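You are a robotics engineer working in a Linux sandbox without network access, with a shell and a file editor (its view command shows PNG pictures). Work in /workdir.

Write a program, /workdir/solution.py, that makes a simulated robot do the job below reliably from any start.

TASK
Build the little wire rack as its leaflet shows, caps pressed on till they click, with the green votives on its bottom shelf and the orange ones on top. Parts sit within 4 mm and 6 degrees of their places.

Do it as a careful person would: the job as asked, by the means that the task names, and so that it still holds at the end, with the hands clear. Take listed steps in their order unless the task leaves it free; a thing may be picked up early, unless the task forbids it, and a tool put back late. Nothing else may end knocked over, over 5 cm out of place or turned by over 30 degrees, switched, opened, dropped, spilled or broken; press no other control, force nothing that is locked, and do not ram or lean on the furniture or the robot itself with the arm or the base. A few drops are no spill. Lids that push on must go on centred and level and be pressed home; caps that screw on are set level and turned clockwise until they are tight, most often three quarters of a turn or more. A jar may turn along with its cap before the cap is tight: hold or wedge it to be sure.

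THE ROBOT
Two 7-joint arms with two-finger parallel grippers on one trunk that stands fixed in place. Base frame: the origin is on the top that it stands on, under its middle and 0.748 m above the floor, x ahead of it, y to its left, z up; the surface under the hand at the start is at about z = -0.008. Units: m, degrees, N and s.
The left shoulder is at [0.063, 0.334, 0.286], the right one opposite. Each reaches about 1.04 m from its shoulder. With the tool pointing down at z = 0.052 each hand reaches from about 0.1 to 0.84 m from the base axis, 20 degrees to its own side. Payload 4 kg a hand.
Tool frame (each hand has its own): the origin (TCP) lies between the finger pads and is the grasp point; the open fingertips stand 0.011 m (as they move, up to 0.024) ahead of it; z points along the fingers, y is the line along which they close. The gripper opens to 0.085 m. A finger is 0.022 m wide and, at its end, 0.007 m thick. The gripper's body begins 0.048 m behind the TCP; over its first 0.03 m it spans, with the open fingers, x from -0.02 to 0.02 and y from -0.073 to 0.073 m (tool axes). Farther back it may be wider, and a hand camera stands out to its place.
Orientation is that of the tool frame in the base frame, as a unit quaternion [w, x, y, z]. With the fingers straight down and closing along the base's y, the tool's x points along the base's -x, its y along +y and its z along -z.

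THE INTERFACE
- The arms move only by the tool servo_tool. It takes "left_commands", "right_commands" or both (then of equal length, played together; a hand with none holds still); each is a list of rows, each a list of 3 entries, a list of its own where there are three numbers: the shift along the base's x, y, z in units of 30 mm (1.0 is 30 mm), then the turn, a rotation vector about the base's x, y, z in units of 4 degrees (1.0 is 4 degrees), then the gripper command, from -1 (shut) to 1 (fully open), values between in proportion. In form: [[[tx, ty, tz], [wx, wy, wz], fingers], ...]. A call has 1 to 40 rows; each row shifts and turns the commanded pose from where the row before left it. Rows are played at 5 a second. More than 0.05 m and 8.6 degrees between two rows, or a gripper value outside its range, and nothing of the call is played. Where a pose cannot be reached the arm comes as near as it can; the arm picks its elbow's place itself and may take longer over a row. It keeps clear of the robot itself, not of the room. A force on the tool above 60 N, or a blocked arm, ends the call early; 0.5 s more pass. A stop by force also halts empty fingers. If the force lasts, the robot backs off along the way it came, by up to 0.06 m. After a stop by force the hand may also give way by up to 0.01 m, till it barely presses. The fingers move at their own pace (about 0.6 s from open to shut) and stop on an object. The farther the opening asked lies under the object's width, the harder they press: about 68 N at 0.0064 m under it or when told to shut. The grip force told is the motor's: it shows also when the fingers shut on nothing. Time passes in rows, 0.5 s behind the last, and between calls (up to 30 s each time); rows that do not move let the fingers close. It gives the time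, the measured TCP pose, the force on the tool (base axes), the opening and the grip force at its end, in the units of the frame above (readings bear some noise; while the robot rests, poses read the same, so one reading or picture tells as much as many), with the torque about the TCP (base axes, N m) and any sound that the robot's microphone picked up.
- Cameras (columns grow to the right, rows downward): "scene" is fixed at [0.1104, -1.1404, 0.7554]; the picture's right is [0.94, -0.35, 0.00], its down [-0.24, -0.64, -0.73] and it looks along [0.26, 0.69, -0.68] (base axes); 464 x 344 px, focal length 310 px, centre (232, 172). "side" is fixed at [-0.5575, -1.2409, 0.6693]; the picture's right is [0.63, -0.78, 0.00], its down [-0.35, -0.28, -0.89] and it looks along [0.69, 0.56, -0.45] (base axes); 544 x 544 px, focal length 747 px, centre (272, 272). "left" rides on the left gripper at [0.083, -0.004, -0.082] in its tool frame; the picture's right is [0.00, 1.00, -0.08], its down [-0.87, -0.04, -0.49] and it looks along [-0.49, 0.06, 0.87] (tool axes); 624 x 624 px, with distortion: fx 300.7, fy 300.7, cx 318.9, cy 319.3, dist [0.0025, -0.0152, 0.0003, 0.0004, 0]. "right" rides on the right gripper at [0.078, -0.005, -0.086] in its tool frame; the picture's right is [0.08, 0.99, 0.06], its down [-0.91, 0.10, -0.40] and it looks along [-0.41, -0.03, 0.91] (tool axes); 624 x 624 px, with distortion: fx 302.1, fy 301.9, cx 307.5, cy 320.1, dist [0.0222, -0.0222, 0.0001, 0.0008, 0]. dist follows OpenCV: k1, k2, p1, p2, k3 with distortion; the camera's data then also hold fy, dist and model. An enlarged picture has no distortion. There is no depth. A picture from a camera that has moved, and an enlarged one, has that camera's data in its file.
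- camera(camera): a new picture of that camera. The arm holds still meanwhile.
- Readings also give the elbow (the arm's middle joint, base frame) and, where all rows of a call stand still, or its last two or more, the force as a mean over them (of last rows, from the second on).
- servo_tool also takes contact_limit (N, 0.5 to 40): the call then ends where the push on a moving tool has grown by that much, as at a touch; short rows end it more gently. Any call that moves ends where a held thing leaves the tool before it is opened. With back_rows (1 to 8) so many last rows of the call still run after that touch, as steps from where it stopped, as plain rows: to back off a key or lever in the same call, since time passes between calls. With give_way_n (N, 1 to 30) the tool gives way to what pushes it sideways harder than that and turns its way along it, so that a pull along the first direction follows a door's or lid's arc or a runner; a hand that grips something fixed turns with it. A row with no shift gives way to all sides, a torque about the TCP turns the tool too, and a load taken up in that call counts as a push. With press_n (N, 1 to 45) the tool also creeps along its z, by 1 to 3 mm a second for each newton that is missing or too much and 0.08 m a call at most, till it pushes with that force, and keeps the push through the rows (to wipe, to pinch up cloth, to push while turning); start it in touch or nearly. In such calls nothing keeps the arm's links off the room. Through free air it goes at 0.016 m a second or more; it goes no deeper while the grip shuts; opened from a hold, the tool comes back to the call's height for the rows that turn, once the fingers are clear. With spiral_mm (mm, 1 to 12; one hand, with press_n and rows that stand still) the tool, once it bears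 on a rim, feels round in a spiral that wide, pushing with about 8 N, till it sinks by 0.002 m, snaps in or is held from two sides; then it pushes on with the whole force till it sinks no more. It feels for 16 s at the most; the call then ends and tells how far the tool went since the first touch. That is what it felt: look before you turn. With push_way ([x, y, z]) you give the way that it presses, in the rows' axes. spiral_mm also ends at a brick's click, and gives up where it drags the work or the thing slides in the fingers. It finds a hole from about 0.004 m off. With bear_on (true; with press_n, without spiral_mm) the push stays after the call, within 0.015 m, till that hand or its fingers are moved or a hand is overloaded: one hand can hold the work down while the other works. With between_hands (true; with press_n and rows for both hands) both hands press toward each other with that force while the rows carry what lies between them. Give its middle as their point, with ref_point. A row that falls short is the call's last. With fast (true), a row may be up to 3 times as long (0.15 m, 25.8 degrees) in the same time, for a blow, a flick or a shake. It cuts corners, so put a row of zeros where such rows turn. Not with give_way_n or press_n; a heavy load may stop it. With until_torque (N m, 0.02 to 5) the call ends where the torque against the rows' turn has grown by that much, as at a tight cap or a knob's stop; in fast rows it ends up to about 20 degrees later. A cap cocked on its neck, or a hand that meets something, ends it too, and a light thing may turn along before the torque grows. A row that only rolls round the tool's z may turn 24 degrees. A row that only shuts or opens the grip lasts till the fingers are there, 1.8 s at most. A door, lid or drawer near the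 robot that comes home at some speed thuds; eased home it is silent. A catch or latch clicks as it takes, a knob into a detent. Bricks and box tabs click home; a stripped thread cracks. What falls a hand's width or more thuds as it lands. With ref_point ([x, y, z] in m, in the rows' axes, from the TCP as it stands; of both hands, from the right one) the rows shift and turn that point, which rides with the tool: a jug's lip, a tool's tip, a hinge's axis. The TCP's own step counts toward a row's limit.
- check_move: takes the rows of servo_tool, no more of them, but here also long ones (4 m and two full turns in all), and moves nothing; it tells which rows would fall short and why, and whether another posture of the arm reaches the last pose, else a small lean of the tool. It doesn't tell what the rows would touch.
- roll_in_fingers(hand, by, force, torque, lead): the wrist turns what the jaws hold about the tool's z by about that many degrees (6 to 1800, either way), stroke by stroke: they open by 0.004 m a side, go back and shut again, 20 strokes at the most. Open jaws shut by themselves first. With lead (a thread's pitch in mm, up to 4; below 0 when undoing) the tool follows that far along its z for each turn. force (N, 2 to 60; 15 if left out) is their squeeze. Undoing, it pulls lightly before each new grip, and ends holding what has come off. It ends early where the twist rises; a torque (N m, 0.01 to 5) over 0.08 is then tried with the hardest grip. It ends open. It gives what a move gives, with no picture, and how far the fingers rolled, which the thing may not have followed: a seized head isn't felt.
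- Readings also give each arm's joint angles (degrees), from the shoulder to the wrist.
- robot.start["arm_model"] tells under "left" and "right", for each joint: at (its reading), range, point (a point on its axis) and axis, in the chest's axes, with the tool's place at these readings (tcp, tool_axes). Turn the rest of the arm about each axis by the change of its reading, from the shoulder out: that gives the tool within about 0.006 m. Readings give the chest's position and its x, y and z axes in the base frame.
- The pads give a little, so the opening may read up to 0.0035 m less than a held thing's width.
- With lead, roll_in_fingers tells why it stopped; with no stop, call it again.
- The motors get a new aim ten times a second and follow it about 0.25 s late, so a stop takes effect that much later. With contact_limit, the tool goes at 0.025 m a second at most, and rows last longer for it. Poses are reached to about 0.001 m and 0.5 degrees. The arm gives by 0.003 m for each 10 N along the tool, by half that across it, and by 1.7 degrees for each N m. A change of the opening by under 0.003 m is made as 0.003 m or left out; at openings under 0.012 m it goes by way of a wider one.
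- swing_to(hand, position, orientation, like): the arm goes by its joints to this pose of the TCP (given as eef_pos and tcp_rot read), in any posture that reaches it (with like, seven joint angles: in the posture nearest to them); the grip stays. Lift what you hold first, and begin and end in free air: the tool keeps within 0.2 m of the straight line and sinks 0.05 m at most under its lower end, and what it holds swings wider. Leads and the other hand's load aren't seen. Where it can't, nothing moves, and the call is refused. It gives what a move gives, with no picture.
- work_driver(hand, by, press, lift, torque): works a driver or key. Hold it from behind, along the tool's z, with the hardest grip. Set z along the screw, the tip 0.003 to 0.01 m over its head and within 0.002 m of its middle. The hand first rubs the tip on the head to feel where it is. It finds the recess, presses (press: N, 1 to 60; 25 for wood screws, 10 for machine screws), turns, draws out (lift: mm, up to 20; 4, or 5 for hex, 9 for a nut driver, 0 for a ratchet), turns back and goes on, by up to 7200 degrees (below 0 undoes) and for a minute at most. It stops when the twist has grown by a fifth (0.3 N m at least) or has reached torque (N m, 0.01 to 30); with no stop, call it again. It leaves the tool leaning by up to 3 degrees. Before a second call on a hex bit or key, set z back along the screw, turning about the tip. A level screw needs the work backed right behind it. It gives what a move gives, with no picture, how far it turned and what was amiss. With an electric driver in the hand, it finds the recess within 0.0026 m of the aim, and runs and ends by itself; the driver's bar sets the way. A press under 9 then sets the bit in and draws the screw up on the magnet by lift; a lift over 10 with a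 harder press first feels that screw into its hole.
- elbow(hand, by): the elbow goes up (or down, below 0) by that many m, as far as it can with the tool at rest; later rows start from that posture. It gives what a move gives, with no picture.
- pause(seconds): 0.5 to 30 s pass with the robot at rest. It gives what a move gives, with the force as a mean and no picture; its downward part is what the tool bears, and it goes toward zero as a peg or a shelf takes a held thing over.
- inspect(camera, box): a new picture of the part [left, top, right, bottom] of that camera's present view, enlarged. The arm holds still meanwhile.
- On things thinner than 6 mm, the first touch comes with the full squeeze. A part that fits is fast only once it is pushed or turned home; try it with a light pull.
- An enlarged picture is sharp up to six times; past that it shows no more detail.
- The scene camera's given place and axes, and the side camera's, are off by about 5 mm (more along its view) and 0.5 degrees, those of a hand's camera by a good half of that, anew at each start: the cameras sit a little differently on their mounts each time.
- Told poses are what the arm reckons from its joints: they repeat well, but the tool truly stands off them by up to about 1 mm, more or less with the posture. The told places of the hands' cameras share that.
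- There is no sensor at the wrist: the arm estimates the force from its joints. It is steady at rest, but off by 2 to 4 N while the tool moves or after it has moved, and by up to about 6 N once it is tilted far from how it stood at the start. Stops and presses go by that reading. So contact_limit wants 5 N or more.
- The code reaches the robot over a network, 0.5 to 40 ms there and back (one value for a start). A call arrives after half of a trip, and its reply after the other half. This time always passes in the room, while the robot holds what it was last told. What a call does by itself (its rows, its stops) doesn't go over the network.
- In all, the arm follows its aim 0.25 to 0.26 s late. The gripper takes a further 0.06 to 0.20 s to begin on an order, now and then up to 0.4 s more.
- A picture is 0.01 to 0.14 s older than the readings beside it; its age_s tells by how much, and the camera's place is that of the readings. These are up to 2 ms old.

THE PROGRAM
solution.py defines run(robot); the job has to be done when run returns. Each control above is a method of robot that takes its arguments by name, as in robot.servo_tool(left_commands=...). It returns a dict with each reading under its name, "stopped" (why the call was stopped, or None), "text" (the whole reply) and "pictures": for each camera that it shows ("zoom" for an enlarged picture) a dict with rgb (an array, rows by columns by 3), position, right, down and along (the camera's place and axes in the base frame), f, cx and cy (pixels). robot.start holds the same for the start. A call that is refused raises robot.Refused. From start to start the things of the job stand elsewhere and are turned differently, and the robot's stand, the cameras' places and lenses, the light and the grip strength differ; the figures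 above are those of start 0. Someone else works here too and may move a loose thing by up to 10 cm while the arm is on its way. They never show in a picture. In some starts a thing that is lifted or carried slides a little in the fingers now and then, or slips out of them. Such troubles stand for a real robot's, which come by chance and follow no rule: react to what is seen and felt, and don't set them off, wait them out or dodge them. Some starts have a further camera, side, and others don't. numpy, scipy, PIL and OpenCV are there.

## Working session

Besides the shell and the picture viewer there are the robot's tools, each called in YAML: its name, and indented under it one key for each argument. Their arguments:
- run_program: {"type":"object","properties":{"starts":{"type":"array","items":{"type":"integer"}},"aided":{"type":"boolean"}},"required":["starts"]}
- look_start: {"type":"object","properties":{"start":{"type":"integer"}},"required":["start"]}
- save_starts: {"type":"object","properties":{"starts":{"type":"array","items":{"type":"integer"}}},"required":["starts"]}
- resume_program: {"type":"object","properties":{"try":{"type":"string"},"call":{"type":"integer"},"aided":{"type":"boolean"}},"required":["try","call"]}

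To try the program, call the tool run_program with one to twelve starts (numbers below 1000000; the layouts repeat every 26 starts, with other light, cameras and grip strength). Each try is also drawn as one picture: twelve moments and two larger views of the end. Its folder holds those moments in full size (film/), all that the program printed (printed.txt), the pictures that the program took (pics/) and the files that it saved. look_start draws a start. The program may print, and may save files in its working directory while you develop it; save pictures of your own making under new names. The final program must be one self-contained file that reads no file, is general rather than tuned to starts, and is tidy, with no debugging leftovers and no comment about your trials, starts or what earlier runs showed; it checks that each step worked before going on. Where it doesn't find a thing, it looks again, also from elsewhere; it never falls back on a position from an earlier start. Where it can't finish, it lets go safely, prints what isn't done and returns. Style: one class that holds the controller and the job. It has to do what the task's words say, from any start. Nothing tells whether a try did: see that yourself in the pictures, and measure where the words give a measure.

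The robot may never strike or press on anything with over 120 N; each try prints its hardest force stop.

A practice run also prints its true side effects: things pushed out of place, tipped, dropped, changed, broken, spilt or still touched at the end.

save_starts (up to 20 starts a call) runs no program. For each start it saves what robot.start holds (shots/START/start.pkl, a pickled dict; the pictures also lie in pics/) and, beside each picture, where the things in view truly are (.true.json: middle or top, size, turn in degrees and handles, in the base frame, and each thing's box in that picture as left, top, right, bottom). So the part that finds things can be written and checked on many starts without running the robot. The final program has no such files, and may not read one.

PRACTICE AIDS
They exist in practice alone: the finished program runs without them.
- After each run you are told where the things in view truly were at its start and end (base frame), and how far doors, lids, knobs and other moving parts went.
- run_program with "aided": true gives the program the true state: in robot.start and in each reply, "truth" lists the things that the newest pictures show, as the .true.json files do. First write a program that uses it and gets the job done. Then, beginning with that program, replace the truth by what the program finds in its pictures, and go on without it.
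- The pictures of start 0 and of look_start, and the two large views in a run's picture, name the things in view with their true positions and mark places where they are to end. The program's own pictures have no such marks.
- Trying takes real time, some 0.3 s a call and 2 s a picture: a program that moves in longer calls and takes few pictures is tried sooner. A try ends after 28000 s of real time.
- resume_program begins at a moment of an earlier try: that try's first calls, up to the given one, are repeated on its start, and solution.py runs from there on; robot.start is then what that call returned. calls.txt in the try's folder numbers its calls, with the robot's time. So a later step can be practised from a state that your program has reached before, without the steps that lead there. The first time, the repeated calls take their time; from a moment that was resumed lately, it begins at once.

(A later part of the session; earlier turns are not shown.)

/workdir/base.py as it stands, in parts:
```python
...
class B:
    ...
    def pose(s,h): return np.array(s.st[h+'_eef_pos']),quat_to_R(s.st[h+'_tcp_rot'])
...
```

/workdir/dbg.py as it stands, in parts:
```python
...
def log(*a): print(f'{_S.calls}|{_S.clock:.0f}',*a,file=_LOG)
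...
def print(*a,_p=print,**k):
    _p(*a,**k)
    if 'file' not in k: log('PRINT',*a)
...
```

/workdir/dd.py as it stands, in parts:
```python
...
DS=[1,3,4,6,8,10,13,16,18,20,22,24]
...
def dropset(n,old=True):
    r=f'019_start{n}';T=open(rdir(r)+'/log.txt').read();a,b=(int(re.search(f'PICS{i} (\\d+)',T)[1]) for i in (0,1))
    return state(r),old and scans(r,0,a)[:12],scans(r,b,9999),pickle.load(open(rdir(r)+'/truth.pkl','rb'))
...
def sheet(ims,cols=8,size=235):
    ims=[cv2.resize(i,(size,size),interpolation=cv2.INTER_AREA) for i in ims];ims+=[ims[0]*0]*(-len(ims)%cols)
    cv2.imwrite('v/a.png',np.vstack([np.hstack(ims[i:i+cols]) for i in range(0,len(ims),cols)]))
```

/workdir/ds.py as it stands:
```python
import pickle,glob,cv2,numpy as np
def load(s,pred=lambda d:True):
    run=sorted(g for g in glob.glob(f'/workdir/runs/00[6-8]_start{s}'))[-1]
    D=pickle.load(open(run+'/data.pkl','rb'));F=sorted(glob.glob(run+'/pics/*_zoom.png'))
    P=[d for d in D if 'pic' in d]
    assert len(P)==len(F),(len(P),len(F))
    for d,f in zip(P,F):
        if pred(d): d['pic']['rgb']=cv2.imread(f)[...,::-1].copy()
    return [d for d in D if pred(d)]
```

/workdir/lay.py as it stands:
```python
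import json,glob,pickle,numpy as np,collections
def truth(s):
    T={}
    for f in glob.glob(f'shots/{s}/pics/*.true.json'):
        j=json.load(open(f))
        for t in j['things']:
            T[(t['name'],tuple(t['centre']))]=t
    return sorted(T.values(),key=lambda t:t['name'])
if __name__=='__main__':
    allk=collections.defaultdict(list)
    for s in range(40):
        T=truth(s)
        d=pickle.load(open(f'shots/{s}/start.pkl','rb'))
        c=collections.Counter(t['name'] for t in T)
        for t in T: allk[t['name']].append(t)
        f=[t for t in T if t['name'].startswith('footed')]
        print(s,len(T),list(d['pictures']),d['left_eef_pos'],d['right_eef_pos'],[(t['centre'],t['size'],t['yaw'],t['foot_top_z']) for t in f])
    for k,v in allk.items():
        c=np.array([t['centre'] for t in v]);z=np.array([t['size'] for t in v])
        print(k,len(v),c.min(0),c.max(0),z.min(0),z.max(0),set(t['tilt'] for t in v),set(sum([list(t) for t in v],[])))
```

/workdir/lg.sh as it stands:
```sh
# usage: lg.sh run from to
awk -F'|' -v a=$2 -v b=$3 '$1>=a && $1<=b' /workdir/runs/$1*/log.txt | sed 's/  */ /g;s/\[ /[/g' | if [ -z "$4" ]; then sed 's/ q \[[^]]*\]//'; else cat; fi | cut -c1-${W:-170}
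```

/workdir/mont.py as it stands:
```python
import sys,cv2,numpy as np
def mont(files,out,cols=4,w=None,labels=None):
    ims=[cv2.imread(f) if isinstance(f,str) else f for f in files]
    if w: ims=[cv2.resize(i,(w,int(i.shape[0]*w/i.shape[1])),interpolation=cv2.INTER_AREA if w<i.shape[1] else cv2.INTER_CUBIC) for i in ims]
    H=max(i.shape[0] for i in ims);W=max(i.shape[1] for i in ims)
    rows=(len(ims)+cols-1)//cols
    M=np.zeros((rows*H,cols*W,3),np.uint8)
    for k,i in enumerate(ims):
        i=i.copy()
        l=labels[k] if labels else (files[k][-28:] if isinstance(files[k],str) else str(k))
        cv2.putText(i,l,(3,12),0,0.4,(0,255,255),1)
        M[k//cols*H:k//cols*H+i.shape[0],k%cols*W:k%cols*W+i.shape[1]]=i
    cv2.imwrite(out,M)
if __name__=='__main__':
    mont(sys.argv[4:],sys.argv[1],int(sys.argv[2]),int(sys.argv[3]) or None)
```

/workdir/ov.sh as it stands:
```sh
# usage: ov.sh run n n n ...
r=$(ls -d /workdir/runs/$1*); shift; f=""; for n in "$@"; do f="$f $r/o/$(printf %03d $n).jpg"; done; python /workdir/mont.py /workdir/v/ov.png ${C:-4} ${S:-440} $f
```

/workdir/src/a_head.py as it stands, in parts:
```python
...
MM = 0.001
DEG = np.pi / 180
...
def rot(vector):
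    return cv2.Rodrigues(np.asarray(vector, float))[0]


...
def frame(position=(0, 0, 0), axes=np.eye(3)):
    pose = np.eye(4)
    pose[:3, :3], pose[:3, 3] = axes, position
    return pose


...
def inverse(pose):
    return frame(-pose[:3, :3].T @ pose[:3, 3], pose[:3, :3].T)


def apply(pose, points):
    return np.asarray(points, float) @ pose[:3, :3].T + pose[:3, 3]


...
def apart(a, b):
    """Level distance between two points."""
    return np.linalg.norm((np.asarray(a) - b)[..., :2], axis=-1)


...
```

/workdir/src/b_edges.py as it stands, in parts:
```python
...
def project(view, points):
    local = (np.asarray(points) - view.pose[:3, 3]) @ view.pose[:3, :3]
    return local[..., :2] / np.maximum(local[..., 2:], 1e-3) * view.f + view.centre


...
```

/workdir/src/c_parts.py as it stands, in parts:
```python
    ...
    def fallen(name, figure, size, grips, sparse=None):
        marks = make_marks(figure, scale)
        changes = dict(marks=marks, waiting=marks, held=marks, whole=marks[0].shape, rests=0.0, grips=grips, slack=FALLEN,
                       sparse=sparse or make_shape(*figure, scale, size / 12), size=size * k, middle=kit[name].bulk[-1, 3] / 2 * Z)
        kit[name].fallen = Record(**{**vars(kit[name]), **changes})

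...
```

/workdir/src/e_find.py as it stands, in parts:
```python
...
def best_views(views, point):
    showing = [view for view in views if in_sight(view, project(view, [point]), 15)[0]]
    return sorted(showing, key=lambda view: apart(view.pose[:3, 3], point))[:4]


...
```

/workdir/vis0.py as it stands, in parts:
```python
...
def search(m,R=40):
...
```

View /workdir/v/ov.png

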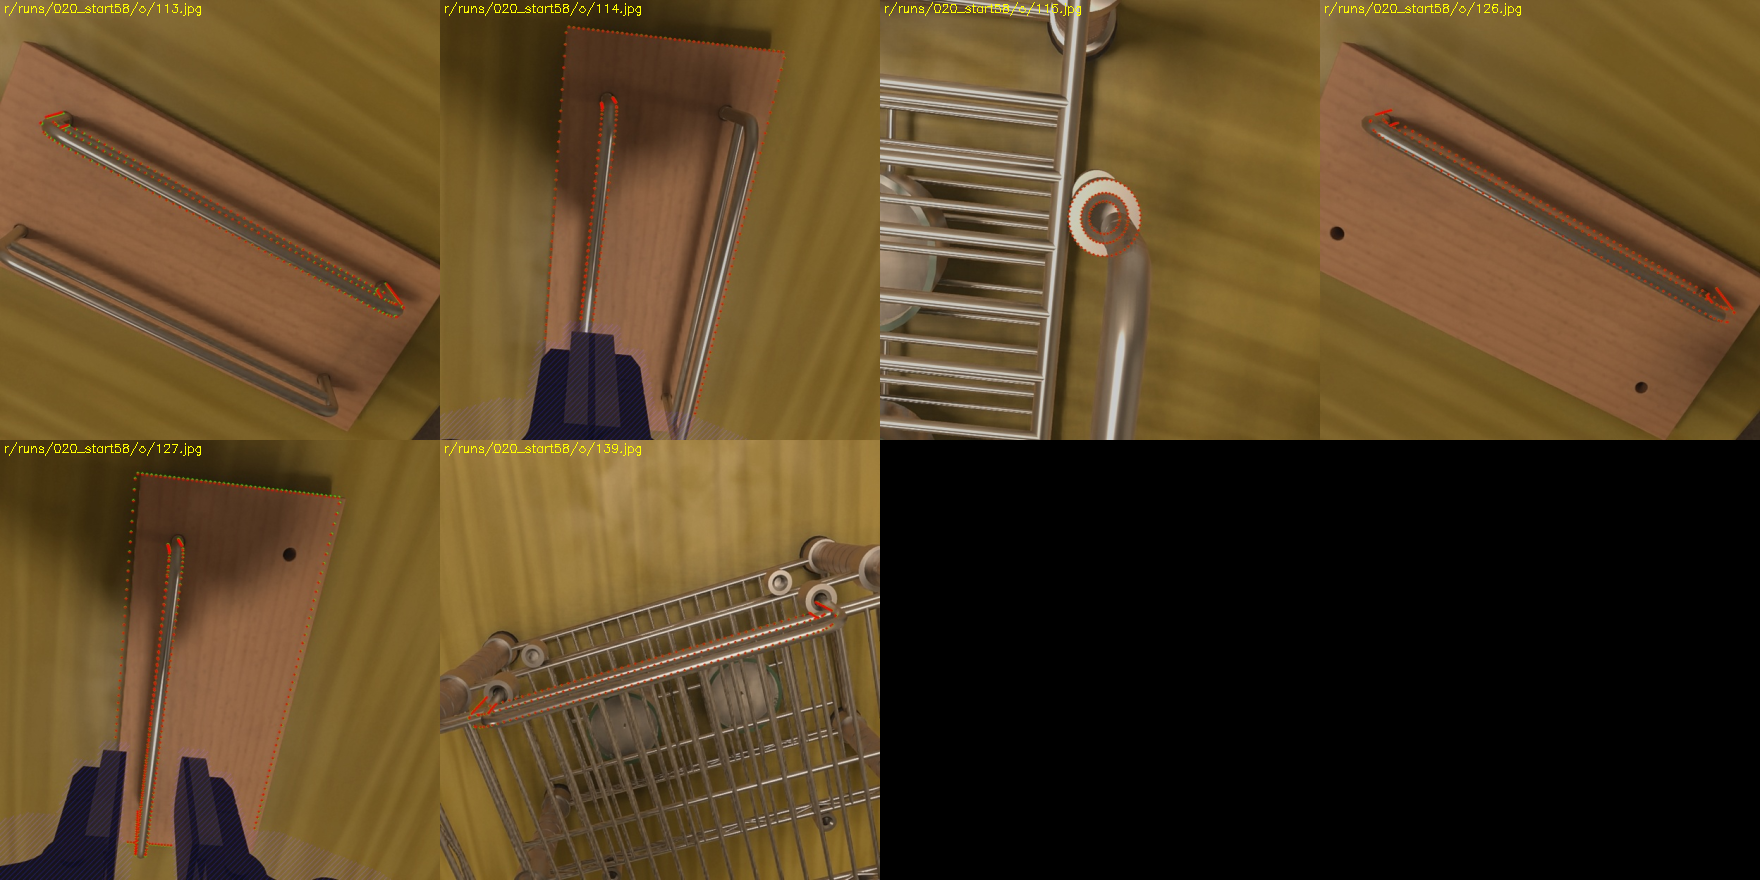

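```bash
cd /workdir && sh ov.sh 020_start54 111 114 115 116 117 121 122 123; grep -h "M feel" runs/020_*/log.txt | sed 's/.*\[//;s/\].*//' | python -c "
import sys,numpy as np
np.set_printoptions(precision=1,suppress=True)
R=[]
for l in sys.stdin:
    try: R.append([float(x) for x in l.split()])
    except: print(l.strip()[:80])
R=np.array(R);print(len(R));
for r in R:
    if np.abs(r[:3]).max()>1.5 or np.abs(r[3:]).max()>2.0: print(r)
"
```

```text
308|392   M feel #42 NONE False 0.2s
205
[ 0.  -0.  18.1  0.2 -0.1  0. ]
[-1.  -0.1  2.  -1.5  1.   0.2]
[ 0.9  0.   4.8 -0.   0.  -0. ]
[-0.6  0.1  2.4  1.3  1.1 -0.5]
[ 0.1  0.2 15.3 -0.5  0.   0. ]
[-0.6  0.1  2.2  1.2  0.9  0.2]
```

View /workdir/v/ov.png

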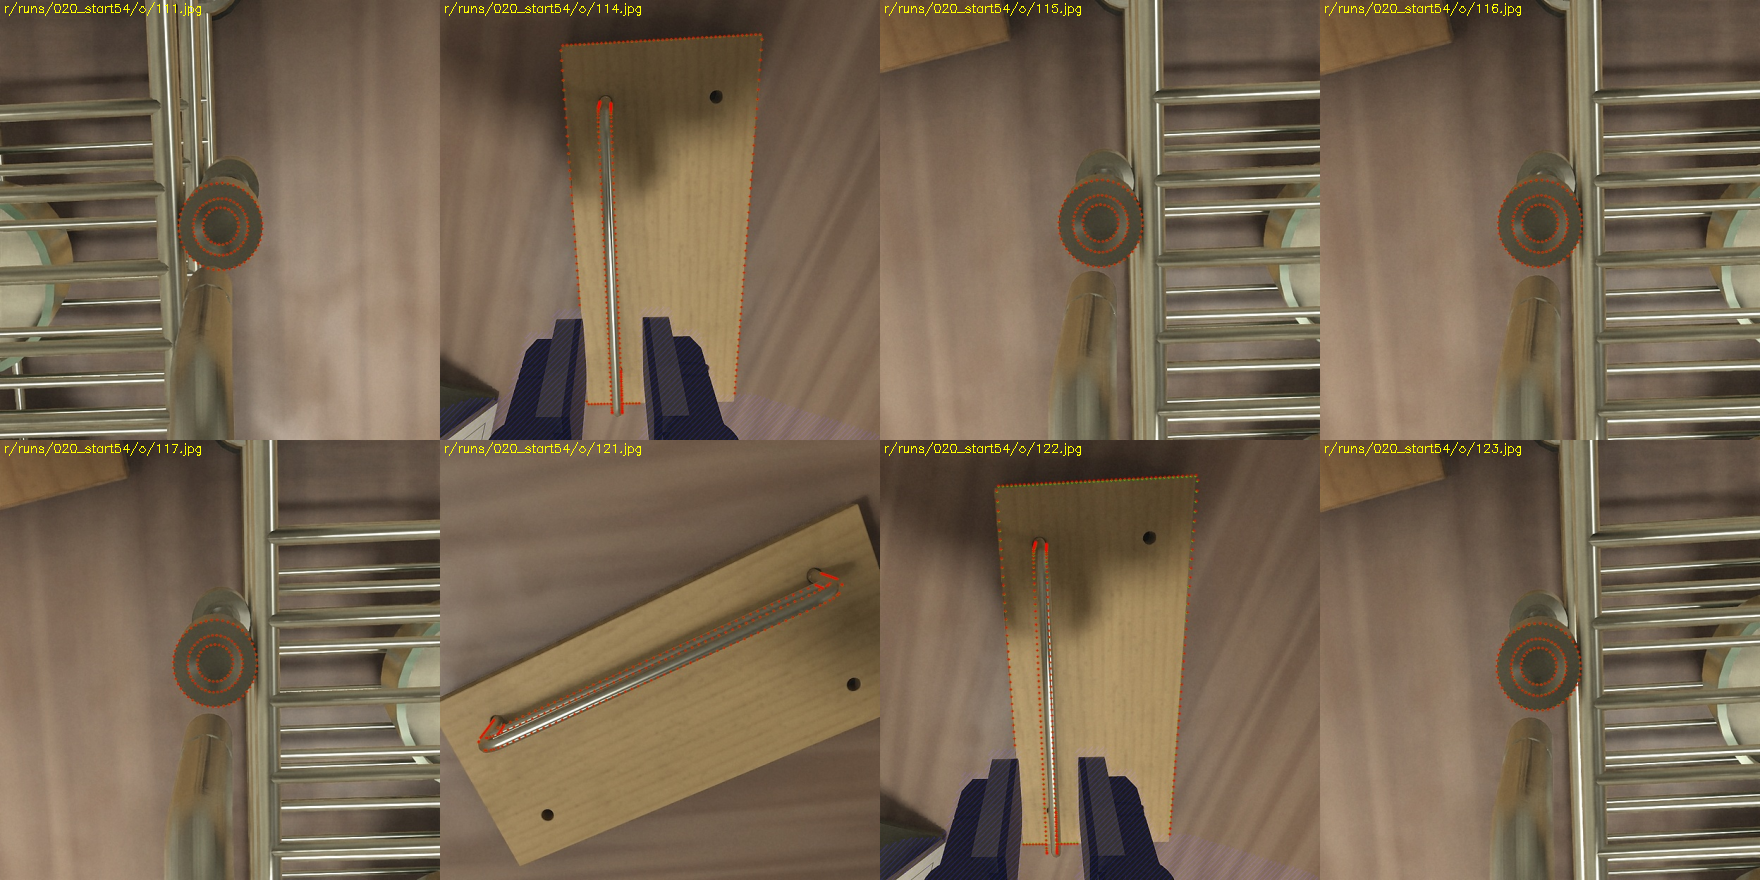

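```bash
cd /workdir && ls runs/020_start54/pics | sed -n '1,3p;$p'; ls runs/020_start54/pics | wc -l; python - <<'E'
import cv2,numpy as np
ims=[cv2.imread(f'runs/020_start54/o/{n}.jpg')[280:624,180:440] for n in (111,115,116,117,123)]
cv2.imwrite('v/a.png',cv2.resize(np.hstack(ims),None,fx=1.4,fy=1.4,interpolation=cv2.INTER_CUBIC))
E
sh lg.sh 020_start54 596 609 q; sh lg.sh 020_start54 722 727
```

```text
000_left.json
000_left.png
000_right.json
832_zoom.png
476
596|810 M locate #110 [-0.7 -0.4 -0.0 0.0 0.0 0.0] 80/0.0/-1
597|812 servo r [432.2 -689.1 74.5] F [1.6 0.5 -0.3] w 16.3 0.0 q [-44 43 0 90 -1 48 -25] 
598|815 servo r [432.6 -689.0 35.4] F [0.8 -0.9 -0.4] w 16.3 0.0 q [-45 46 -1 91 0 43 -26] 
599|816 servo r [432.6 -689.0 35.5] F [1.0 -0.6 0.0] w 3.6 44.2 q [-45 46 -1 91 0 43 -26] 
600|818 servo r [432.3 -688.8 70.5] F [1.3 -0.1 -0.2] w 3.6 44.0 q [-45 43 -1 90 0 47 -26] 
601|820 servo r [432.5 -689.3 200.2] F [0.9 0.7 -1.0] w 3.6 44.6 q [-44 33 0 81 0 66 -25] 
602|823 swing r [197.4 -389.4 287.5] F [2.5 -0.8 -1.0] w 3.6 44.1 q [-24 -22 0 126 0 75 -64] 
603|824 servo r [197.4 -389.5 287.5] F [1.1 0.3 -0.5] w 3.6 43.9 q [-24 -22 0 127 0 75 -64] 
604|824 M put #111 [0.9 -0.0 -0.0 0.0 0.0 0.0] 64/0.0/-0
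605|825 servo r [197.3 -389.4 272.7] F [1.7 -0.2 -1.0] w 3.6 44.1 q [-24 -21 0 129 0 72 -64] 
606|827 servo r [197.6 -388.3 244.9] F [0.6 0.9 -0.4] w 3.6 44.4 q [-24 -19 0 134 0 66 -64] 
607|829 servo r [197.7 -388.3 236.8] F [1.0 0.4 0.1] w 3.6 44.0 q [-24 -19 -1 135 0 64 -64] 
608|832 servo r [197.7 -388.8 222.6] F [0.6 -0.8 0.2] w 3.6 44.4 q [-24 -17 0 137 0 60 -64] * {'stopped': 'touch'}
608|832 SEAT True [0.1 -0.2 0.2]
609|834 servo r [197.7 -388.8 222.5] F [0.8 -0.7 -0.2] w 16.0 0.1 q [-24 -17 0 137 0 60 -64] 
722|987 M put #123 [0.4 -0.3 -0.0 0.0 0.0 0.0] 68/0.0/-1
723|988 servo r [320.8 -384.9 273.1] F [0.8 0.0 0.1] w 3.6 43.8 
724|991 servo r [321.1 -385.6 246.5] F [1.3 -0.4 0.0] w 3.6 43.7 
725|992 servo r [321.6 -385.4 237.0] F [1.1 0.3 -1.6] w 3.6 44.2 
726|996 servo r [322.0 -385.8 222.2] F [1.4 0.6 -0.2] w 3.6 43.7 * {'stopped': 'touch'}
726|996 SEAT True [0.8 -0.4 -1.0]
727|997 servo r [322.0 -385.9 222.2] F [1.6 0.6 -0.5] w 16.0 0.1 
```

View /workdir/v/a.png

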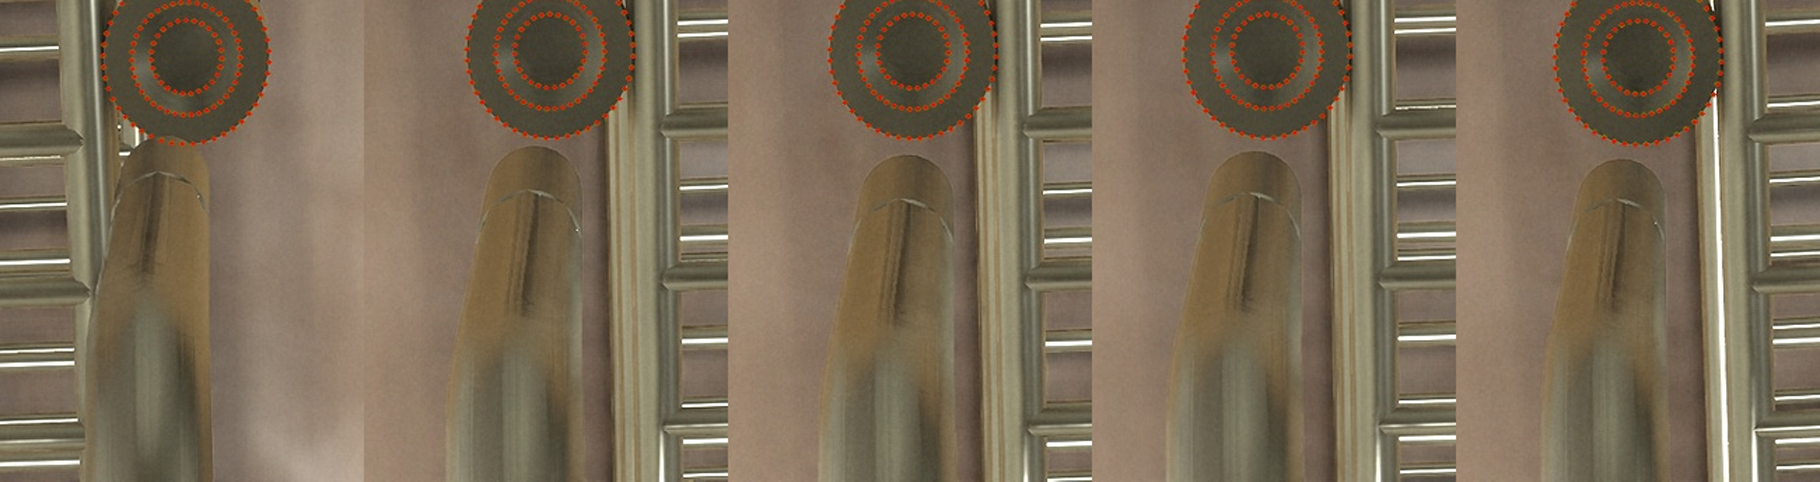

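```bash
cd /workdir && for r in 55 57 61 62 58; do echo == $r; grep -B7 "!! pick the" runs/020_start$r/log.txt | grep -v "swing" | sed 's/  */ /g;s/\[ /[/g;s/ q \[[^]]*\]//' | cut -c1-150; done; for r in 55 57 62; do grep "PLAN shelf" runs/020_start$r/log.txt; done; grep "PLAN cap" runs/020_start58/log.txt; grep -h "^.*END" runs/020_*/log.txt
```

```text
== 55
332|390 M locate #41 [0.4 0.2 1.6 0.0 0.0 -0.3] 69/0.2/0 73/0.2/1 82/0.2/1 77/0.2/-0
333|391 servo r [155.5 -551.5 200.9] F [-1.6 -1.3 0.3] w 58.7 0.1 
335|397 servo r [272.2 -593.4 78.0] F [-2.2 -0.6 0.6] w 58.7 0.0 
341|397 M locate #45 [1.4 -0.1 -0.3 0.0 0.0 0.0] 85/0.2/1 91/0.3/1 53/0.5/1 85/0.1/-0 93/0.3/1 73/0.2/-1
342|398 servo r [271.9 -593.3 57.8] F [-2.4 0.0 2.0] w 27.5 0.1 
343|401 servo r [273.4 -593.2 32.2] F [-1.9 1.0 2.2] w 27.5 0.1 * {'stopped': 'touch'}
343|401 !! pick the fingers met something on their way to a shelf
--
529|638 M locate #95 [-0.7 0.2 1.5 0.0 0.0 -0.2] 83/0.1/1 77/0.1/0 72/0.2/0 74/0.2/1
530|639 servo r [155.7 -552.2 200.1] F [-1.1 0.9 -0.8] w 19.6 0.1 
532|644 servo r [272.4 -594.1 77.8] F [-2.3 -0.6 0.5] w 19.6 0.1 
537|644 M locate #99 [-1.2 0.1 -0.4 0.0 0.0 0.1] 90/0.3/1 52/0.4/1 82/0.4/1 94/0.3/1 72/0.2/0
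538|646 servo r [272.8 -592.7 57.3] F [-1.5 0.3 0.3] w 27.5 0.1 
539|648 servo r [273.2 -593.4 32.4] F [-0.3 -0.6 1.8] w 27.5 0.0 * {'stopped': 'touch'}
539|648 !! pick the fingers met something on their way to a shelf
== 57
500|620 M locate #82 [-0.8 0.6 -1.9 0.0 0.0 -0.0] 73/0.1/0 89/0.0/0 81/0.1/-0 59/0.1/0
501|621 servo r [159.3 -552.4 199.9] F [0.6 -1.0 0.3] w 18.8 0.2 
503|632 servo r [192.1 -665.8 81.9] F [1.0 -1.0 -0.6] w 18.8 0.1 
508|632 M locate #86 [-0.6 -0.4 0.3 0.0 0.0 -0.0] 79/0.2/-0 74/0.1/0 88/0.1/0 89/0.1/0 96/0.1/0
509|634 servo r [191.5 -665.5 62.0] F [1.9 -0.6 -0.6] w 26.0 0.0 
510|636 servo r [191.2 -666.6 33.5] F [-0.3 0.6 0.2] w 26.0 0.9 * {'stopped': 'touch'}
510|636 !! pick the fingers met something on their way to a shelf
== 61
406|540 servo l [243.2 313.3 199.9] F [-1.9 0.1 -1.4] w 18.9 0.0 
408|547 servo l [285.0 445.7 75.7] F [-0.4 -1.0 0.3] w 18.9 0.0 
411|547 M locate #81 [0.5 0.6 0.2 0.0 0.0 0.0] 83/0.0/0 71/0.0/0 89/0.1/0
412|549 servo l [286.2 446.3 56.4] F [0.2 0.6 1.0] w 26.9 0.1 
413|552 servo l [284.8 446.4 16.9] F [-1.2 0.4 -0.4] w 26.9 0.0 
414|553 servo l [284.8 446.4 16.9] F [-1.2 0.4 -0.4] w 0.0 62.9 
414|553 !! pick the fingers missed a shelf
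== 62
462|579 servo r [192.6 -560.0 200.1] F [-0.9 -0.2 -2.2] w 18.8 0.1 
464|590 servo r [304.4 -465.3 75.7] F [-1.7 -1.7 -0.6] w 18.8 0.1 
469|590 M locate #81 [0.6 -0.3 0.2 0.0 0.0 -0.0] 69/0.0/1 69/0.1/0 82/0.1/-0 71/0.1/0 80/0.0/-0
470|591 servo r [305.0 -465.6 55.9] F [-2.7 0.4 -1.0] w 26.9 0.1 
471|594 servo r [305.3 -465.4 16.0] F [-1.0 -0.4 -0.8] w 26.9 0.0 
472|596 servo r [305.4 -465.4 15.9] F [-1.1 -0.3 -0.8] w 0.0 27.1 
472|596 !! pick the fingers missed a shelf
== 58
580|801 servo r [359.1 25.2 303.4] F [-1.1 -1.1 -0.3] w 0.0 37.6 
582|807 servo r [636.8 -340.9 80.6] F [-1.7 2.1 1.0] w 0.0 38.2 
583|807 M locate #101 [0.5 -0.2 0.0 0.0 0.0 0.0] 81/0.0/0
584|809 servo r [635.4 -339.4 59.9] F [0.1 -0.1 3.7] w 31.9 0.0 
585|812 servo r [632.8 -335.0 19.9] F [-0.9 1.1 3.7] w 31.9 0.1 
586|813 servo r [632.7 -335.0 19.9] F [-0.9 1.1 3.6] w 0.0 38.9 
586|813 !! pick the fingers missed a cap
324|379 PLAN shelf right [ 169.4 -525.0   -8.4] cost 2.8 tilt 0 0 part 0 0 
389|436 PLAN shelf right [206.9   8.0  -7.6] cost 2.7 tilt 0 0 part 0 0 
521|626 PLAN shelf right [ 169.6 -525.5   -8.3] cost 2.8 tilt 0 0 part 0 0 
585|681 PLAN shelf right [ 169.4 -525.1   -8.3] cost 2.8 tilt 0 0 part 0 0 
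340|407 PLAN shelf left [228.8 -19.4  -1.7] cost 2.7 tilt 0 0 part 0 0 
492|612 PLAN shelf right [ 188.8 -554.5   -0.4] cost 2.8 tilt 0 0 part 0 0 
556|670 PLAN shelf right [ 188.7 -554.1   -1.1] cost 2.8 tilt 0 0 part 0 0 
322|377 PLAN shelf right [216.7  14.1  -9.2] cost 3.1 tilt 0 0 part 0 0 
453|568 PLAN shelf right [ 202.2 -531.9   -8.5] cost 3.4 tilt 0 0 part 0 0 
518|629 PLAN shelf right [ 155.1 -474.7   -8.5] cost 3.8 tilt 0 0 part 0 0 
435|582 PLAN cap left [ 201.2 -233.7   -7.5] cost 2.7 tilt 9 9 part 0 0 
484|652 PLAN cap right [ 586.3 -439.6   -7.7] cost 3.0 tilt 9 9 part 0 0 
535|730 PLAN cap right [ 605.7 -368.3   -7.7] cost 2.7 tilt 0 0 part 0 0 
579|799 PLAN cap right [ 630.9 -331.5   -7.6] cost 2.7 tilt 9 9 part 0 0 
631|842 PLAN cap right [ 698.1 -316.3   -7.6] cost 3.1 tilt 18 18 part 0 0 
729|1009 END real 1455 cpu 61 MB 278
743|1053 END real 1679 cpu 56 MB 276
780|1079 END real 1684 cpu 57 MB 271
936|1195 END real 1717 cpu 66 MB 271
818|1061 END real 1758 cpu 65 MB 268
882|1166 END real 1872 cpu 67 MB 271
1200|1403 END real 2257 cpu 89 MB 285
702|958 END real 1541 cpu 55 MB 266
631|837 END real 1159 cpu 57 MB 267
688|749 END real 929 cpu 59 MB 272
803|1075 END real 1602 cpu 66 MB 296
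786|1105 END real 1807 cpu 62 MB 286
```

```bash
cd /workdir && cat rp.py dev.py; cat > q2.py <<'E'
# shelf picks: where the tool ended relative to the plan (axial: + = toward shelf inside)
from dev import *
import re,glob
for d in sorted(glob.glob('runs/018*')+glob.glob('runs/02*')):
    L=open(d+'/log.txt').read().split('\n')
    for i,l in enumerate(L):
        if 'PLAN shelf' in l:
            call=int(l.split('|')[0]);S=pickle.load(open(f'{d}/st/{call}.pkl','rb'));s=S['scale']
            pos=np.array(re.search(r'\[(.*?)\]',l)[1].split(),float)*MM
            part=min(S['loose'],key=lambda p:apart(p.pose[:3,3],pos));P=part.pose;j=i;n=0
            while n<2 and j<i+40:
                j+=1
                if 'M locate' in L[j] and 'NONE' not in L[j]:
                    v=np.array(re.search(r'\[(.*?)\]',L[j])[1].split(),float);P=P@frame(v[:3]*MM,rot(v[3:]*DEG));n+=1
                if '!!' in L[j]: break
            if n<2: continue
            e=L[j+2];p=np.array(re.search(r'\[(.*?)\]',e)[1].split(),float)*MM
            q=abs(apply(inverse(P),p))/MM;c=np.array([105,56])*s-q[:2]
            w=float(re.search(r' w (\S+)',e)[1]);ax=c.sum()/2**.5;la=(c[0]-c[1])/2**.5
            print(d[-8:],'s %.3f'%s,'outer %.1f inner %.1f back %.1f lat %.1f'%(w/2-ax-10*s,w/2+ax-11-2.12*s-abs(la),29*s-(w/2+ax+13.5+8+la)/2**.5,la),'TOUCH' if 'touch' in e else '')
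E
python q2.py
```

```text
# replay helpers: views and feel cases of a run
from dev import *
import glob,re,types
sys.modules.setdefault('solution',sys.modules['dev'])
def rdir(r): return f'/workdir/runs/{r}'
def state(r,call=10**9):
    n=max([k for k in (int(os.path.basename(f)[:-4]) for f in glob.glob(rdir(r)+'/st/*.pkl')) if k<=call]);S=Record(**pickle.load(open(f'{rdir(r)}/st/{n}.pkl','rb')));S.kit=make_kit(S.scale);return S
import functools
@functools.cache
def picno(r):
    C=[int(l.split()[0]) for l in open(rdir(r)+'/calls.txt') if 'inspect' in l]
    return dict(zip(C,sorted(int(os.path.basename(f).split('_')[0]) for f in glob.glob(rdir(r)+'/pics/*_zoom.png'))))
def pview(r,n,hand,width):
    n=picno(r)[n]
    j=json.load(open(f'{rdir(r)}/pics/{n:03d}_zoom.json'));rgb=cv2.imread(f'{rdir(r)}/pics/{n:03d}_zoom.png')[...,::-1].copy()
    hand.tool=RackBuilder.camera_pose(j)@inverse(hand.told_mount);hand.width=width
    return make_view(hand,rgb,j['f'],(j['cx']-.5,j['cy']-.5))
def feels(r):
    for l in open(rdir(r)+'/log.txt'):
        if m:=re.search(r'PLAN (.*) (right|left) .*tilt (\d+)',l): name,h,tilt=m[1],m[2],int(m[3]);first=True
        if m:=re.search(r' w ([\d.]+) ',l): w=float(m[1])*MM
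        if 'M feel' in l and first and name!='shelf':
            first=False;c=int(l.split('|')[0]);S=state(r,c);hand=S.hands[h=='left'];v=pview(r,c,hand,w);k=S.kit[name]
            G=[g for g in k.grips if abs(180-tilt_of(g.pose)/DEG-tilt)<1]
            g=max(G,key=lambda g:(s.match if (s:=sight(v,k.held[0],hand.tool@inverse(g.pose),3*MM)) else 0))
            yield Record(run=r,call=c,view=v,kind=k,hold=inverse(g.pose),tool=hand.tool,tilt=tilt,line=l)
import glob as _g
for _f in sorted(_g.glob('/workdir/src/*.py')): exec(compile(open(_f).read(),_f,'exec'))
import pickle,time,sys,json,os
from mont import mont
from ds import load
from lay import truth
np.set_printoptions(precision=2,suppress=True,linewidth=190)
def mkview(pic):
    U,_,V=np.linalg.svd(np.array([pic['right'],pic['down'],pic['along']]).T)
    return Record(rgb=pic['rgb'],pose=frame(pic['position'],U@V),f=pic['f'],centre=np.array([pic['cx'],pic['cy']])-0.5,hidden=np.zeros(pic['rgb'].shape[:2],np.uint8))
def overlay(view,items,gain=1.5,r=20):
    im=np.clip(view.rgb[...,::-1]*float(gain),0,255).astype(np.uint8).copy()
    im[view.hidden>0,0]=120
    for k,(sh,T) in enumerate(items):
        for p in outline(sh,T,view)[1]: cv2.circle(im,tuple(np.round(p*16).astype(int).tolist()),r,[(0,255,0),(255,255,0),(255,0,255)][k%3],-1,cv2.LINE_AA,4)
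    return im
_start26 s 1.026 outer 1.6 inner 1.2 back 4.4 lat -0.6 
_start26 s 1.026 outer 0.8 inner 1.9 back 3.9 lat -0.8 
_start33 s 1.030 outer 2.2 inner 0.3 back 5.2 lat -0.9 
_start33 s 1.030 outer 2.0 inner 0.8 back 4.8 lat -0.6 
_start33 s 1.030 outer 1.4 inner 1.8 back 4.1 lat -0.2 
_start52 s 1.027 outer 1.4 inner 1.0 back 4.6 lat -1.0 
_start52 s 1.027 outer 1.7 inner 1.7 back 4.1 lat -0.4 
_start53 s 1.001 outer 3.1 inner 0.1 back 4.5 lat -0.4 
_start53 s 1.001 outer 3.5 inner 0.2 back 4.4 lat -0.4 
_start54 s 0.989 outer 1.7 inner 0.9 back 3.6 lat -0.5 
_start54 s 0.989 outer 1.8 inner 0.8 back 3.7 lat -0.4 
_start55 s 1.056 outer 2.9 inner -0.8 back 6.6 lat -1.6 TOUCH
_start55 s 1.056 outer 2.6 inner 0.1 back 4.6 lat 1.0 
_start55 s 1.056 outer 2.9 inner -0.1 back 6.1 lat -0.9 TOUCH
_start55 s 1.056 outer 2.4 inner 0.7 back 5.6 lat -0.5 
_start56 s 0.979 outer 2.1 inner 0.5 back 2.8 lat 0.6 
_start56 s 0.979 outer 1.9 inner 0.7 back 2.7 lat 0.6 
_start57 s 0.954 outer 1.6 inner 1.2 back 1.5 lat 0.6 
_start57 s 0.954 outer 3.0 inner -0.2 back 3.4 lat -0.6 TOUCH
_start57 s 0.954 outer 1.7 inner 1.5 back 2.2 lat -0.2 
_start58 s 1.072 outer 0.9 inner 2.2 back 4.3 lat 0.4 
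_start58 s 1.072 outer 1.0 inner 1.9 back 4.6 lat 0.4 
_start59 s 1.031 outer 1.7 inner 1.8 back 3.5 lat 0.4 
_start59 s 1.031 outer 1.5 inner 1.2 back 3.4 lat 0.8 
_start60 s 0.933 outer 1.5 inner 0.9 back 2.1 lat -0.6 
_start60 s 0.933 outer 0.3 inner 2.1 back 1.2 lat -0.9 
_start61 s 0.978 outer 1.1 inner 1.3 back 3.0 lat -0.7 
_start61 s 0.978 outer 2.1 inner 0.7 back 3.4 lat -1.3 
_start62 s 1.030 outer 1.9 inner 1.1 back 4.6 lat -0.4 
_start62 s 1.030 outer 2.5 inner 0.2 back 5.2 lat -0.7 
_start62 s 1.030 outer 1.3 inner 1.7 back 3.6 lat 0.4 
_start63 s 1.045 outer 1.0 inner 1.2 back 4.9 lat -0.8 
_start63 s 1.045 outer 1.8 inner 2.1 back 4.3 lat -0.1 
```

```bash
cd /workdir && f(){ sed 's/  */ /g;s/\[ /[/g;s/ q \[[^]]*\]//' | cut -c1-200; }; grep -B5 -A1 "!!.*slipped" runs/020_start57/log.txt | f; for r in 013_start29 013_start39 013_start27 013_start32; do echo == $r; grep -n -m2 -B4 -A1 "leaves\|left the\|slip\|thud" runs/$r/log.txt | f | head -14; done; ls runs/013_start29
```

```text
133|115 M locate #5 [1.1 0.9 0.0 0.0 0.0 0.0] 59/0.0/-0
134|117 servo l [498.3 -187.8 166.5] F [-0.5 -0.2 -0.7] w 18.8 0.1 
135|120 servo l [498.3 -187.9 126.6] F [-0.3 0.4 -1.0] w 18.8 0.0 
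136|121 servo l [498.4 -187.9 126.6] F [-0.3 -0.2 -1.4] w 8.4 51.4 
137|123 servo l [498.5 -187.8 159.5] F [-0.8 0.6 -1.8] w 0.0 40.6 * {'stopped': 'the held thing left the tool; the comman'}
137|123 !! pick a long post slipped out of the fingers
137|123 PRINT Setback: a long post slipped out of the fingers; looking again.
== 013_start29
162-226|277 servo l [427.8 -270.2 82.1] F [0.0 0.5 3.6] w 58.8 0.0 
163-227|281 servo l [433.0 -275.6 42.8] F [-0.1 -0.7 1.2] w 58.8 0.1 
164-228|282 servo l [432.9 -275.7 42.8] F [-0.1 -0.4 1.3] w 45.6 25.8 
165-229|284 servo l [432.7 -275.8 77.8] F [0.8 0.9 0.0] w 45.6 26.2 
166:230|285 servo l [432.8 -275.3 197.8] F [-1.3 -0.1 1.2] w 41.2 0.1 * {'stopped': 'stopped in row 4 (left hand): the held thing left the tool; the commanded pose is now the measured one', 'stopped i
167:230|285 !! put a votive slipped out of the fingers
168-231|286 servo l [432.9 -275.3 197.8] F [-1.1 0.4 1.7] w 58.0 0.1 
== 013_start39
252-327|416 servo l [471.2 44.1 106.6] F [1.9 -0.6 -0.4] w 9.2 78.5 
253-328|418 servo l [471.6 43.8 141.9] F [1.0 0.5 -1.6] w 9.2 78.7 
254-329|420 servo l [471.6 44.1 269.1] F [0.9 -0.5 -0.9] w 9.2 78.5 
255-330|422 swing l [345.5 -17.7 269.9] F [0.4 0.3 -0.1] w 9.2 78.7 
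256:331|424 swing l [279.2 9.2 286.0] F [1.2 0.2 -1.3] w 0.0 57.7 * {'stopped': 'stopped (left hand): the held thing left the tool; the commanded pose is now the measured one', 'heard': 'thud', 'stopp
257:331|424 !! put a short post slipped out of the fingers
258-332|425 servo l [280.3 7.9 285.4] F [0.8 0.2 -1.4] w 18.9 0.0 
== 013_start27
534-617|839 servo r [180.2 -252.3 254.7] F [-1.4 -0.7 1.4] w 4.0 59.3 
535-618|840 servo r [180.7 -250.3 246.2] F [-1.1 -0.1 1.7] w 4.0 59.5 
536-619|844 servo r [180.8 -252.4 228.5] F [-1.5 0.5 1.3] w 4.0 58.6 
537-619|844 PUT True -3.4 []
538:620|846 servo r [180.9 -252.4 228.5] F [-1.8 0.2 0.8] w 16.1 0.1 * {'heard': 'thud'}
539-621|848 servo r [180.6 -238.4 287.0] F [-0.2 -0.7 -0.6] w 16.1 0.1 
== 013_start32
527-626|825 servo r [284.2 -135.5 272.1] F [-0.9 -0.8 -1.1] w 3.9 66.7 
528-627|826 servo r [284.6 -134.6 262.8] F [-1.7 0.7 0.2] w 3.9 66.3 
529-628|830 servo r [284.5 -135.1 244.2] F [0.0 -1.1 -1.4] w 3.9 66.4 
530-628|830 PUT True -3.9 []
531:629|832 servo r [284.5 -135.1 244.2] F [-1.2 -0.9 -0.2] w 16.0 0.0 * {'heard': 'thud, thud, thud'}
532-630|834 servo r [285.7 -134.3 303.9] F [0.0 -0.4 -0.8] w 16.0 0.0 
calls.txt
film
film.png
log.txt
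o
pics
printed.txt
solution.py
```

```bash
cd /workdir && cat dd.py d2.py d2.sh t4.py
```

```text
from rp import *
DS=[1,3,4,6,8,10,13,16,18,20,22,24]
def scans(r,lo,hi):
    S=state(r);C=[c for c in picno(r) if lo<c<=hi];groups=[]
    for c in C:
        if groups and groups[-1][-1]==c-1: groups[-1].append(c)
        else: groups.append([c])
    L={int(l.split('|')[0]):l for l in open(rdir(r)+'/log.txt') if re.match(r'\d+\|\d+     s',l)};V=[]
    for g in groups:
        if len(g)<6: continue
        l=L[g[0]-1];h=S.hands[l.split()[2]=='l'];w=float(re.search(r' w ([\d.]+) ',l)[1])*MM
        V.append(stitched([pview(r,c,h,w) for c in g[-6:]]))
    return V
def dropset(n,old=True):
    r=f'019_start{n}';T=open(rdir(r)+'/log.txt').read();a,b=(int(re.search(f'PICS{i} (\\d+)',T)[1]) for i in (0,1))
    return state(r),old and scans(r,0,a)[:12],scans(r,b,9999),pickle.load(open(rdir(r)+'/truth.pkl','rb'))
def mosaic(V,area,z,grain=.001):
    im=np.zeros((*map_size(area,grain),3),np.uint8);best=np.full(im.shape[:2],9.);v_,u_=np.indices(best.shape)
    for v in V:
        if f:=laid_flat(v,area,z,grain):
            w,rgb,seen=f;d=np.hypot(area[0]+u_[w]*grain-v.pose[0,3],area[1]+v_[w]*grain-v.pose[1,3])+9*(seen==0);m=d<best[w];im[w][m]=rgb[m];best[w][m]=d[m]
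    return np.clip(im[...,::-1]*(130/np.median(im.max(2))),0,255).astype(np.uint8)
if __name__=='__main__':
    ims=[]
    for n in DS:
        S,_,V,T=dropset(n,0);c=S.rack.pose[:3,3];ims.append(mosaic(V,np.array([.1,c[1]-.36,.66,c[1]+.44]),S.table+.012,.0008))
    print([t for t in T if 'post' in t['name']][2])
    for k in (0,1): cv2.imwrite(f'v/d{k}.png',np.vstack([np.hstack([cv2.resize(i,(620,886),interpolation=cv2.INTER_AREA) for i in ims[6*k+j:6*k+j+3]]) for j in (0,3)]))

def show(p,i=0):
    v=p.views[i];c=project(v,apply(p.pose,p.kind.middle));h=max(p.kind.size*2700,50);z=150/h
    w=Record(rgb=cv2.warpAffine(v.rgb,np.c_[z*np.eye(2),150-z*c],(300,300),flags=cv2.INTER_CUBIC),pose=v.pose,f=v.f*z,centre=v.centre*z+150-z*c,hidden=np.zeros((300,300),np.uint8))
    im=overlay(w,[(p.kind.sparse,p.pose)],120/np.median(w.rgb.max(2)),14);cv2.putText(im,'%.2f %d'%(p.match,tilt_of(p.pose)/DEG),(3,14),0,.5,(0,255,255));return im
def sheet(ims,cols=8,size=235):
    ims=[cv2.resize(i,(size,size),interpolation=cv2.INTER_AREA) for i in ims];ims+=[ims[0]*0]*(-len(ims)%cols)
    cv2.imwrite('v/a.png',np.vstack([np.hstack(ims[i:i+cols]) for i in range(0,len(ims),cols)]))
from dd import *
cv2.setNumThreads(1)
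# near-truth test: all tilts on the nearest cell
for n in map(int,sys.argv[1:]):
    S,_,V,T=dropset(n,0);ims=[]
    for t in T:
        name=t['name'].replace('guard ','').replace('green ','').replace('orange ','');c=np.array(t['centre'])
        if os.environ.get('K','') not in name or 'shelf' in name or ('post' in name and t.get('tilt',0)<20) or (t.get('tilt',0)<4 and abs(c[2]-S.table-S.kit[name].rests-S.kit[name].fallen.middle[2])<.004): continue
        k=S.kit[name].fallen;g=np.r_[np.round(c[:2]/CELL)*CELL,S.table];t0=time.time()
        R=seek(V,k,[g],range(50,131,10) if 'post' in name else range(0,181,10));p=R[0]
        ims.append(show(p))
        print(n,name[:4],'tilt',t.get('tilt',0),'z %.0f'%((c[2]-S.table)/MM),'->',round(tilt_of(p.pose)/DEG),((apply(p.pose,k.middle)-c)/MM).round(),'m %.2f %.2f'%(p.match,p.rough),len(p.views),'%.1fs'%(time.time()-t0),flush=True)
    pickle.dump(ims,open(f'/tmp/ims{n}.pkl','wb'))
(python $1 1 3 4 6 8 10 > /tmp/a.txt & python $1 13 16 18 20 22 24 > /tmp/b.txt; wait); cat /tmp/a.txt /tmp/b.txt | sed 's/  */ /g;s/\. / /g;s/\.]/]/' | paste - -
python -c "
from dd import *
sheet(sum([pickle.load(open(f'/tmp/ims{n}.pkl','rb')) for n in DS],[]))"

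def _assemble(s):
    R=np.random.default_rng(_START);log('PICS0',_S.calls)
    for k in (5,5,5,0,0,3,3,1,7,7,6):
        st=s.steps[k];place=st.places[R.integers(len(st.places))];P=s.choose(s.waiting_for(st),place);h=P.hand
        s.loose=without(s.loose,P.part)
        try:
            s.pick(P);o=s.other(h);goal=hovering(s.rack.pose@P.place@P.grip.pose)
            up,sw,down=route(h,h.tool,goal,hand_balls(h.width,h.load.kind,h.hold),s.obstacles()+arm_blocks(o,o.tool),s.table);u=R.random()
            if u<.35: z=R.uniform(h.tool[2,3],up[-1][2,3]);s.move(h,*climb(h,h.tool,z));rest=[raised(h,h.tool,z+.05)]
            else:
                s.move(h,*up);W=sweep(h,h.tool,sw[0]);i=R.integers(len(W));s.swing(h,W[i]);rest=W[i:i+4]
            log('DROP',P.part.kind.name,h.load.pose[:3,3]/MM,round(u,2));h.load=None;h.opening=h.width+.008;h.grip=None;s.move(h,*rest,rest=5)
        except Setback as e: h.load=None;s.release(h)
    log('PICS1',_S.calls);s.scans=0;s.scan();_save(s)
    _pk.dump(s.robot.camera(camera='scene')['truth'],open('truth.pkl','wb'))
RackBuilder.assemble=_assemble;RackBuilder.clear_site=lambda s:None
```

```bash
cd /workdir && cat > d3.py <<'E'
from dd import *
ims=[]
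for n in DS:
    S,_,V,T=dropset(n,0);o=[]
    for t in T:
        c=np.array(t['centre'])
        if 'post' not in t['name']: continue
        k=S.kit[t['name']];z=(c[2]-S.table)/MM
        if t.get('tilt',0)<4 and abs(c[2]-S.table-k.rests-k.fallen.middle[2])<.003: continue
        o.append('%d/%.0f'%(t.get('tilt',0),z))
        B=best_views(V,c)
        if not B: o[-1]+='(out %s)'%c;continue
        v=B[0];p=project(v,c);h=.07*v.f/apply(inverse(v.pose),c)[2];s=150/h
        im=cv2.warpAffine(v.rgb,np.c_[s*np.eye(2),150-s*p],(300,300),flags=cv2.INTER_AREA)[...,::-1];im=np.clip(im*(120/np.median(im.max(2))),0,255).astype(np.uint8).copy()
        cv2.putText(im,f'{n} {o[-1]}',(3,14),0,.5,(0,255,255));ims.append(im)
    print(n,*o)
print(t,h)
sheet(ims)
E
python d3.py
```

```text
1 101/15 90/8 0/46 70/23
3 90/8 90/9 13/79 0/49 109/20
4 86/25 90/7 81/14
6 90/8
8 84/26 90/26 0/62 90/7
10 0/63 90/29 0/48 0/48
13 90/8 92/20 90/28
16 90/7 0/46
18 90/27 90/21 90/27
20 90/8 0/76 90/8 90/21
22 90/8 90/8
24 90/8 0/44 90/8
{'name': 'orange votive', 'centre': [0.374, 0.096, 0.015], 'size': [0.042, 0.042, 0.048], 'yaw': 70.0, 'tilt': 88, 'foot_top_z': [-0.01, 0.04]} 145.22272475589347
```

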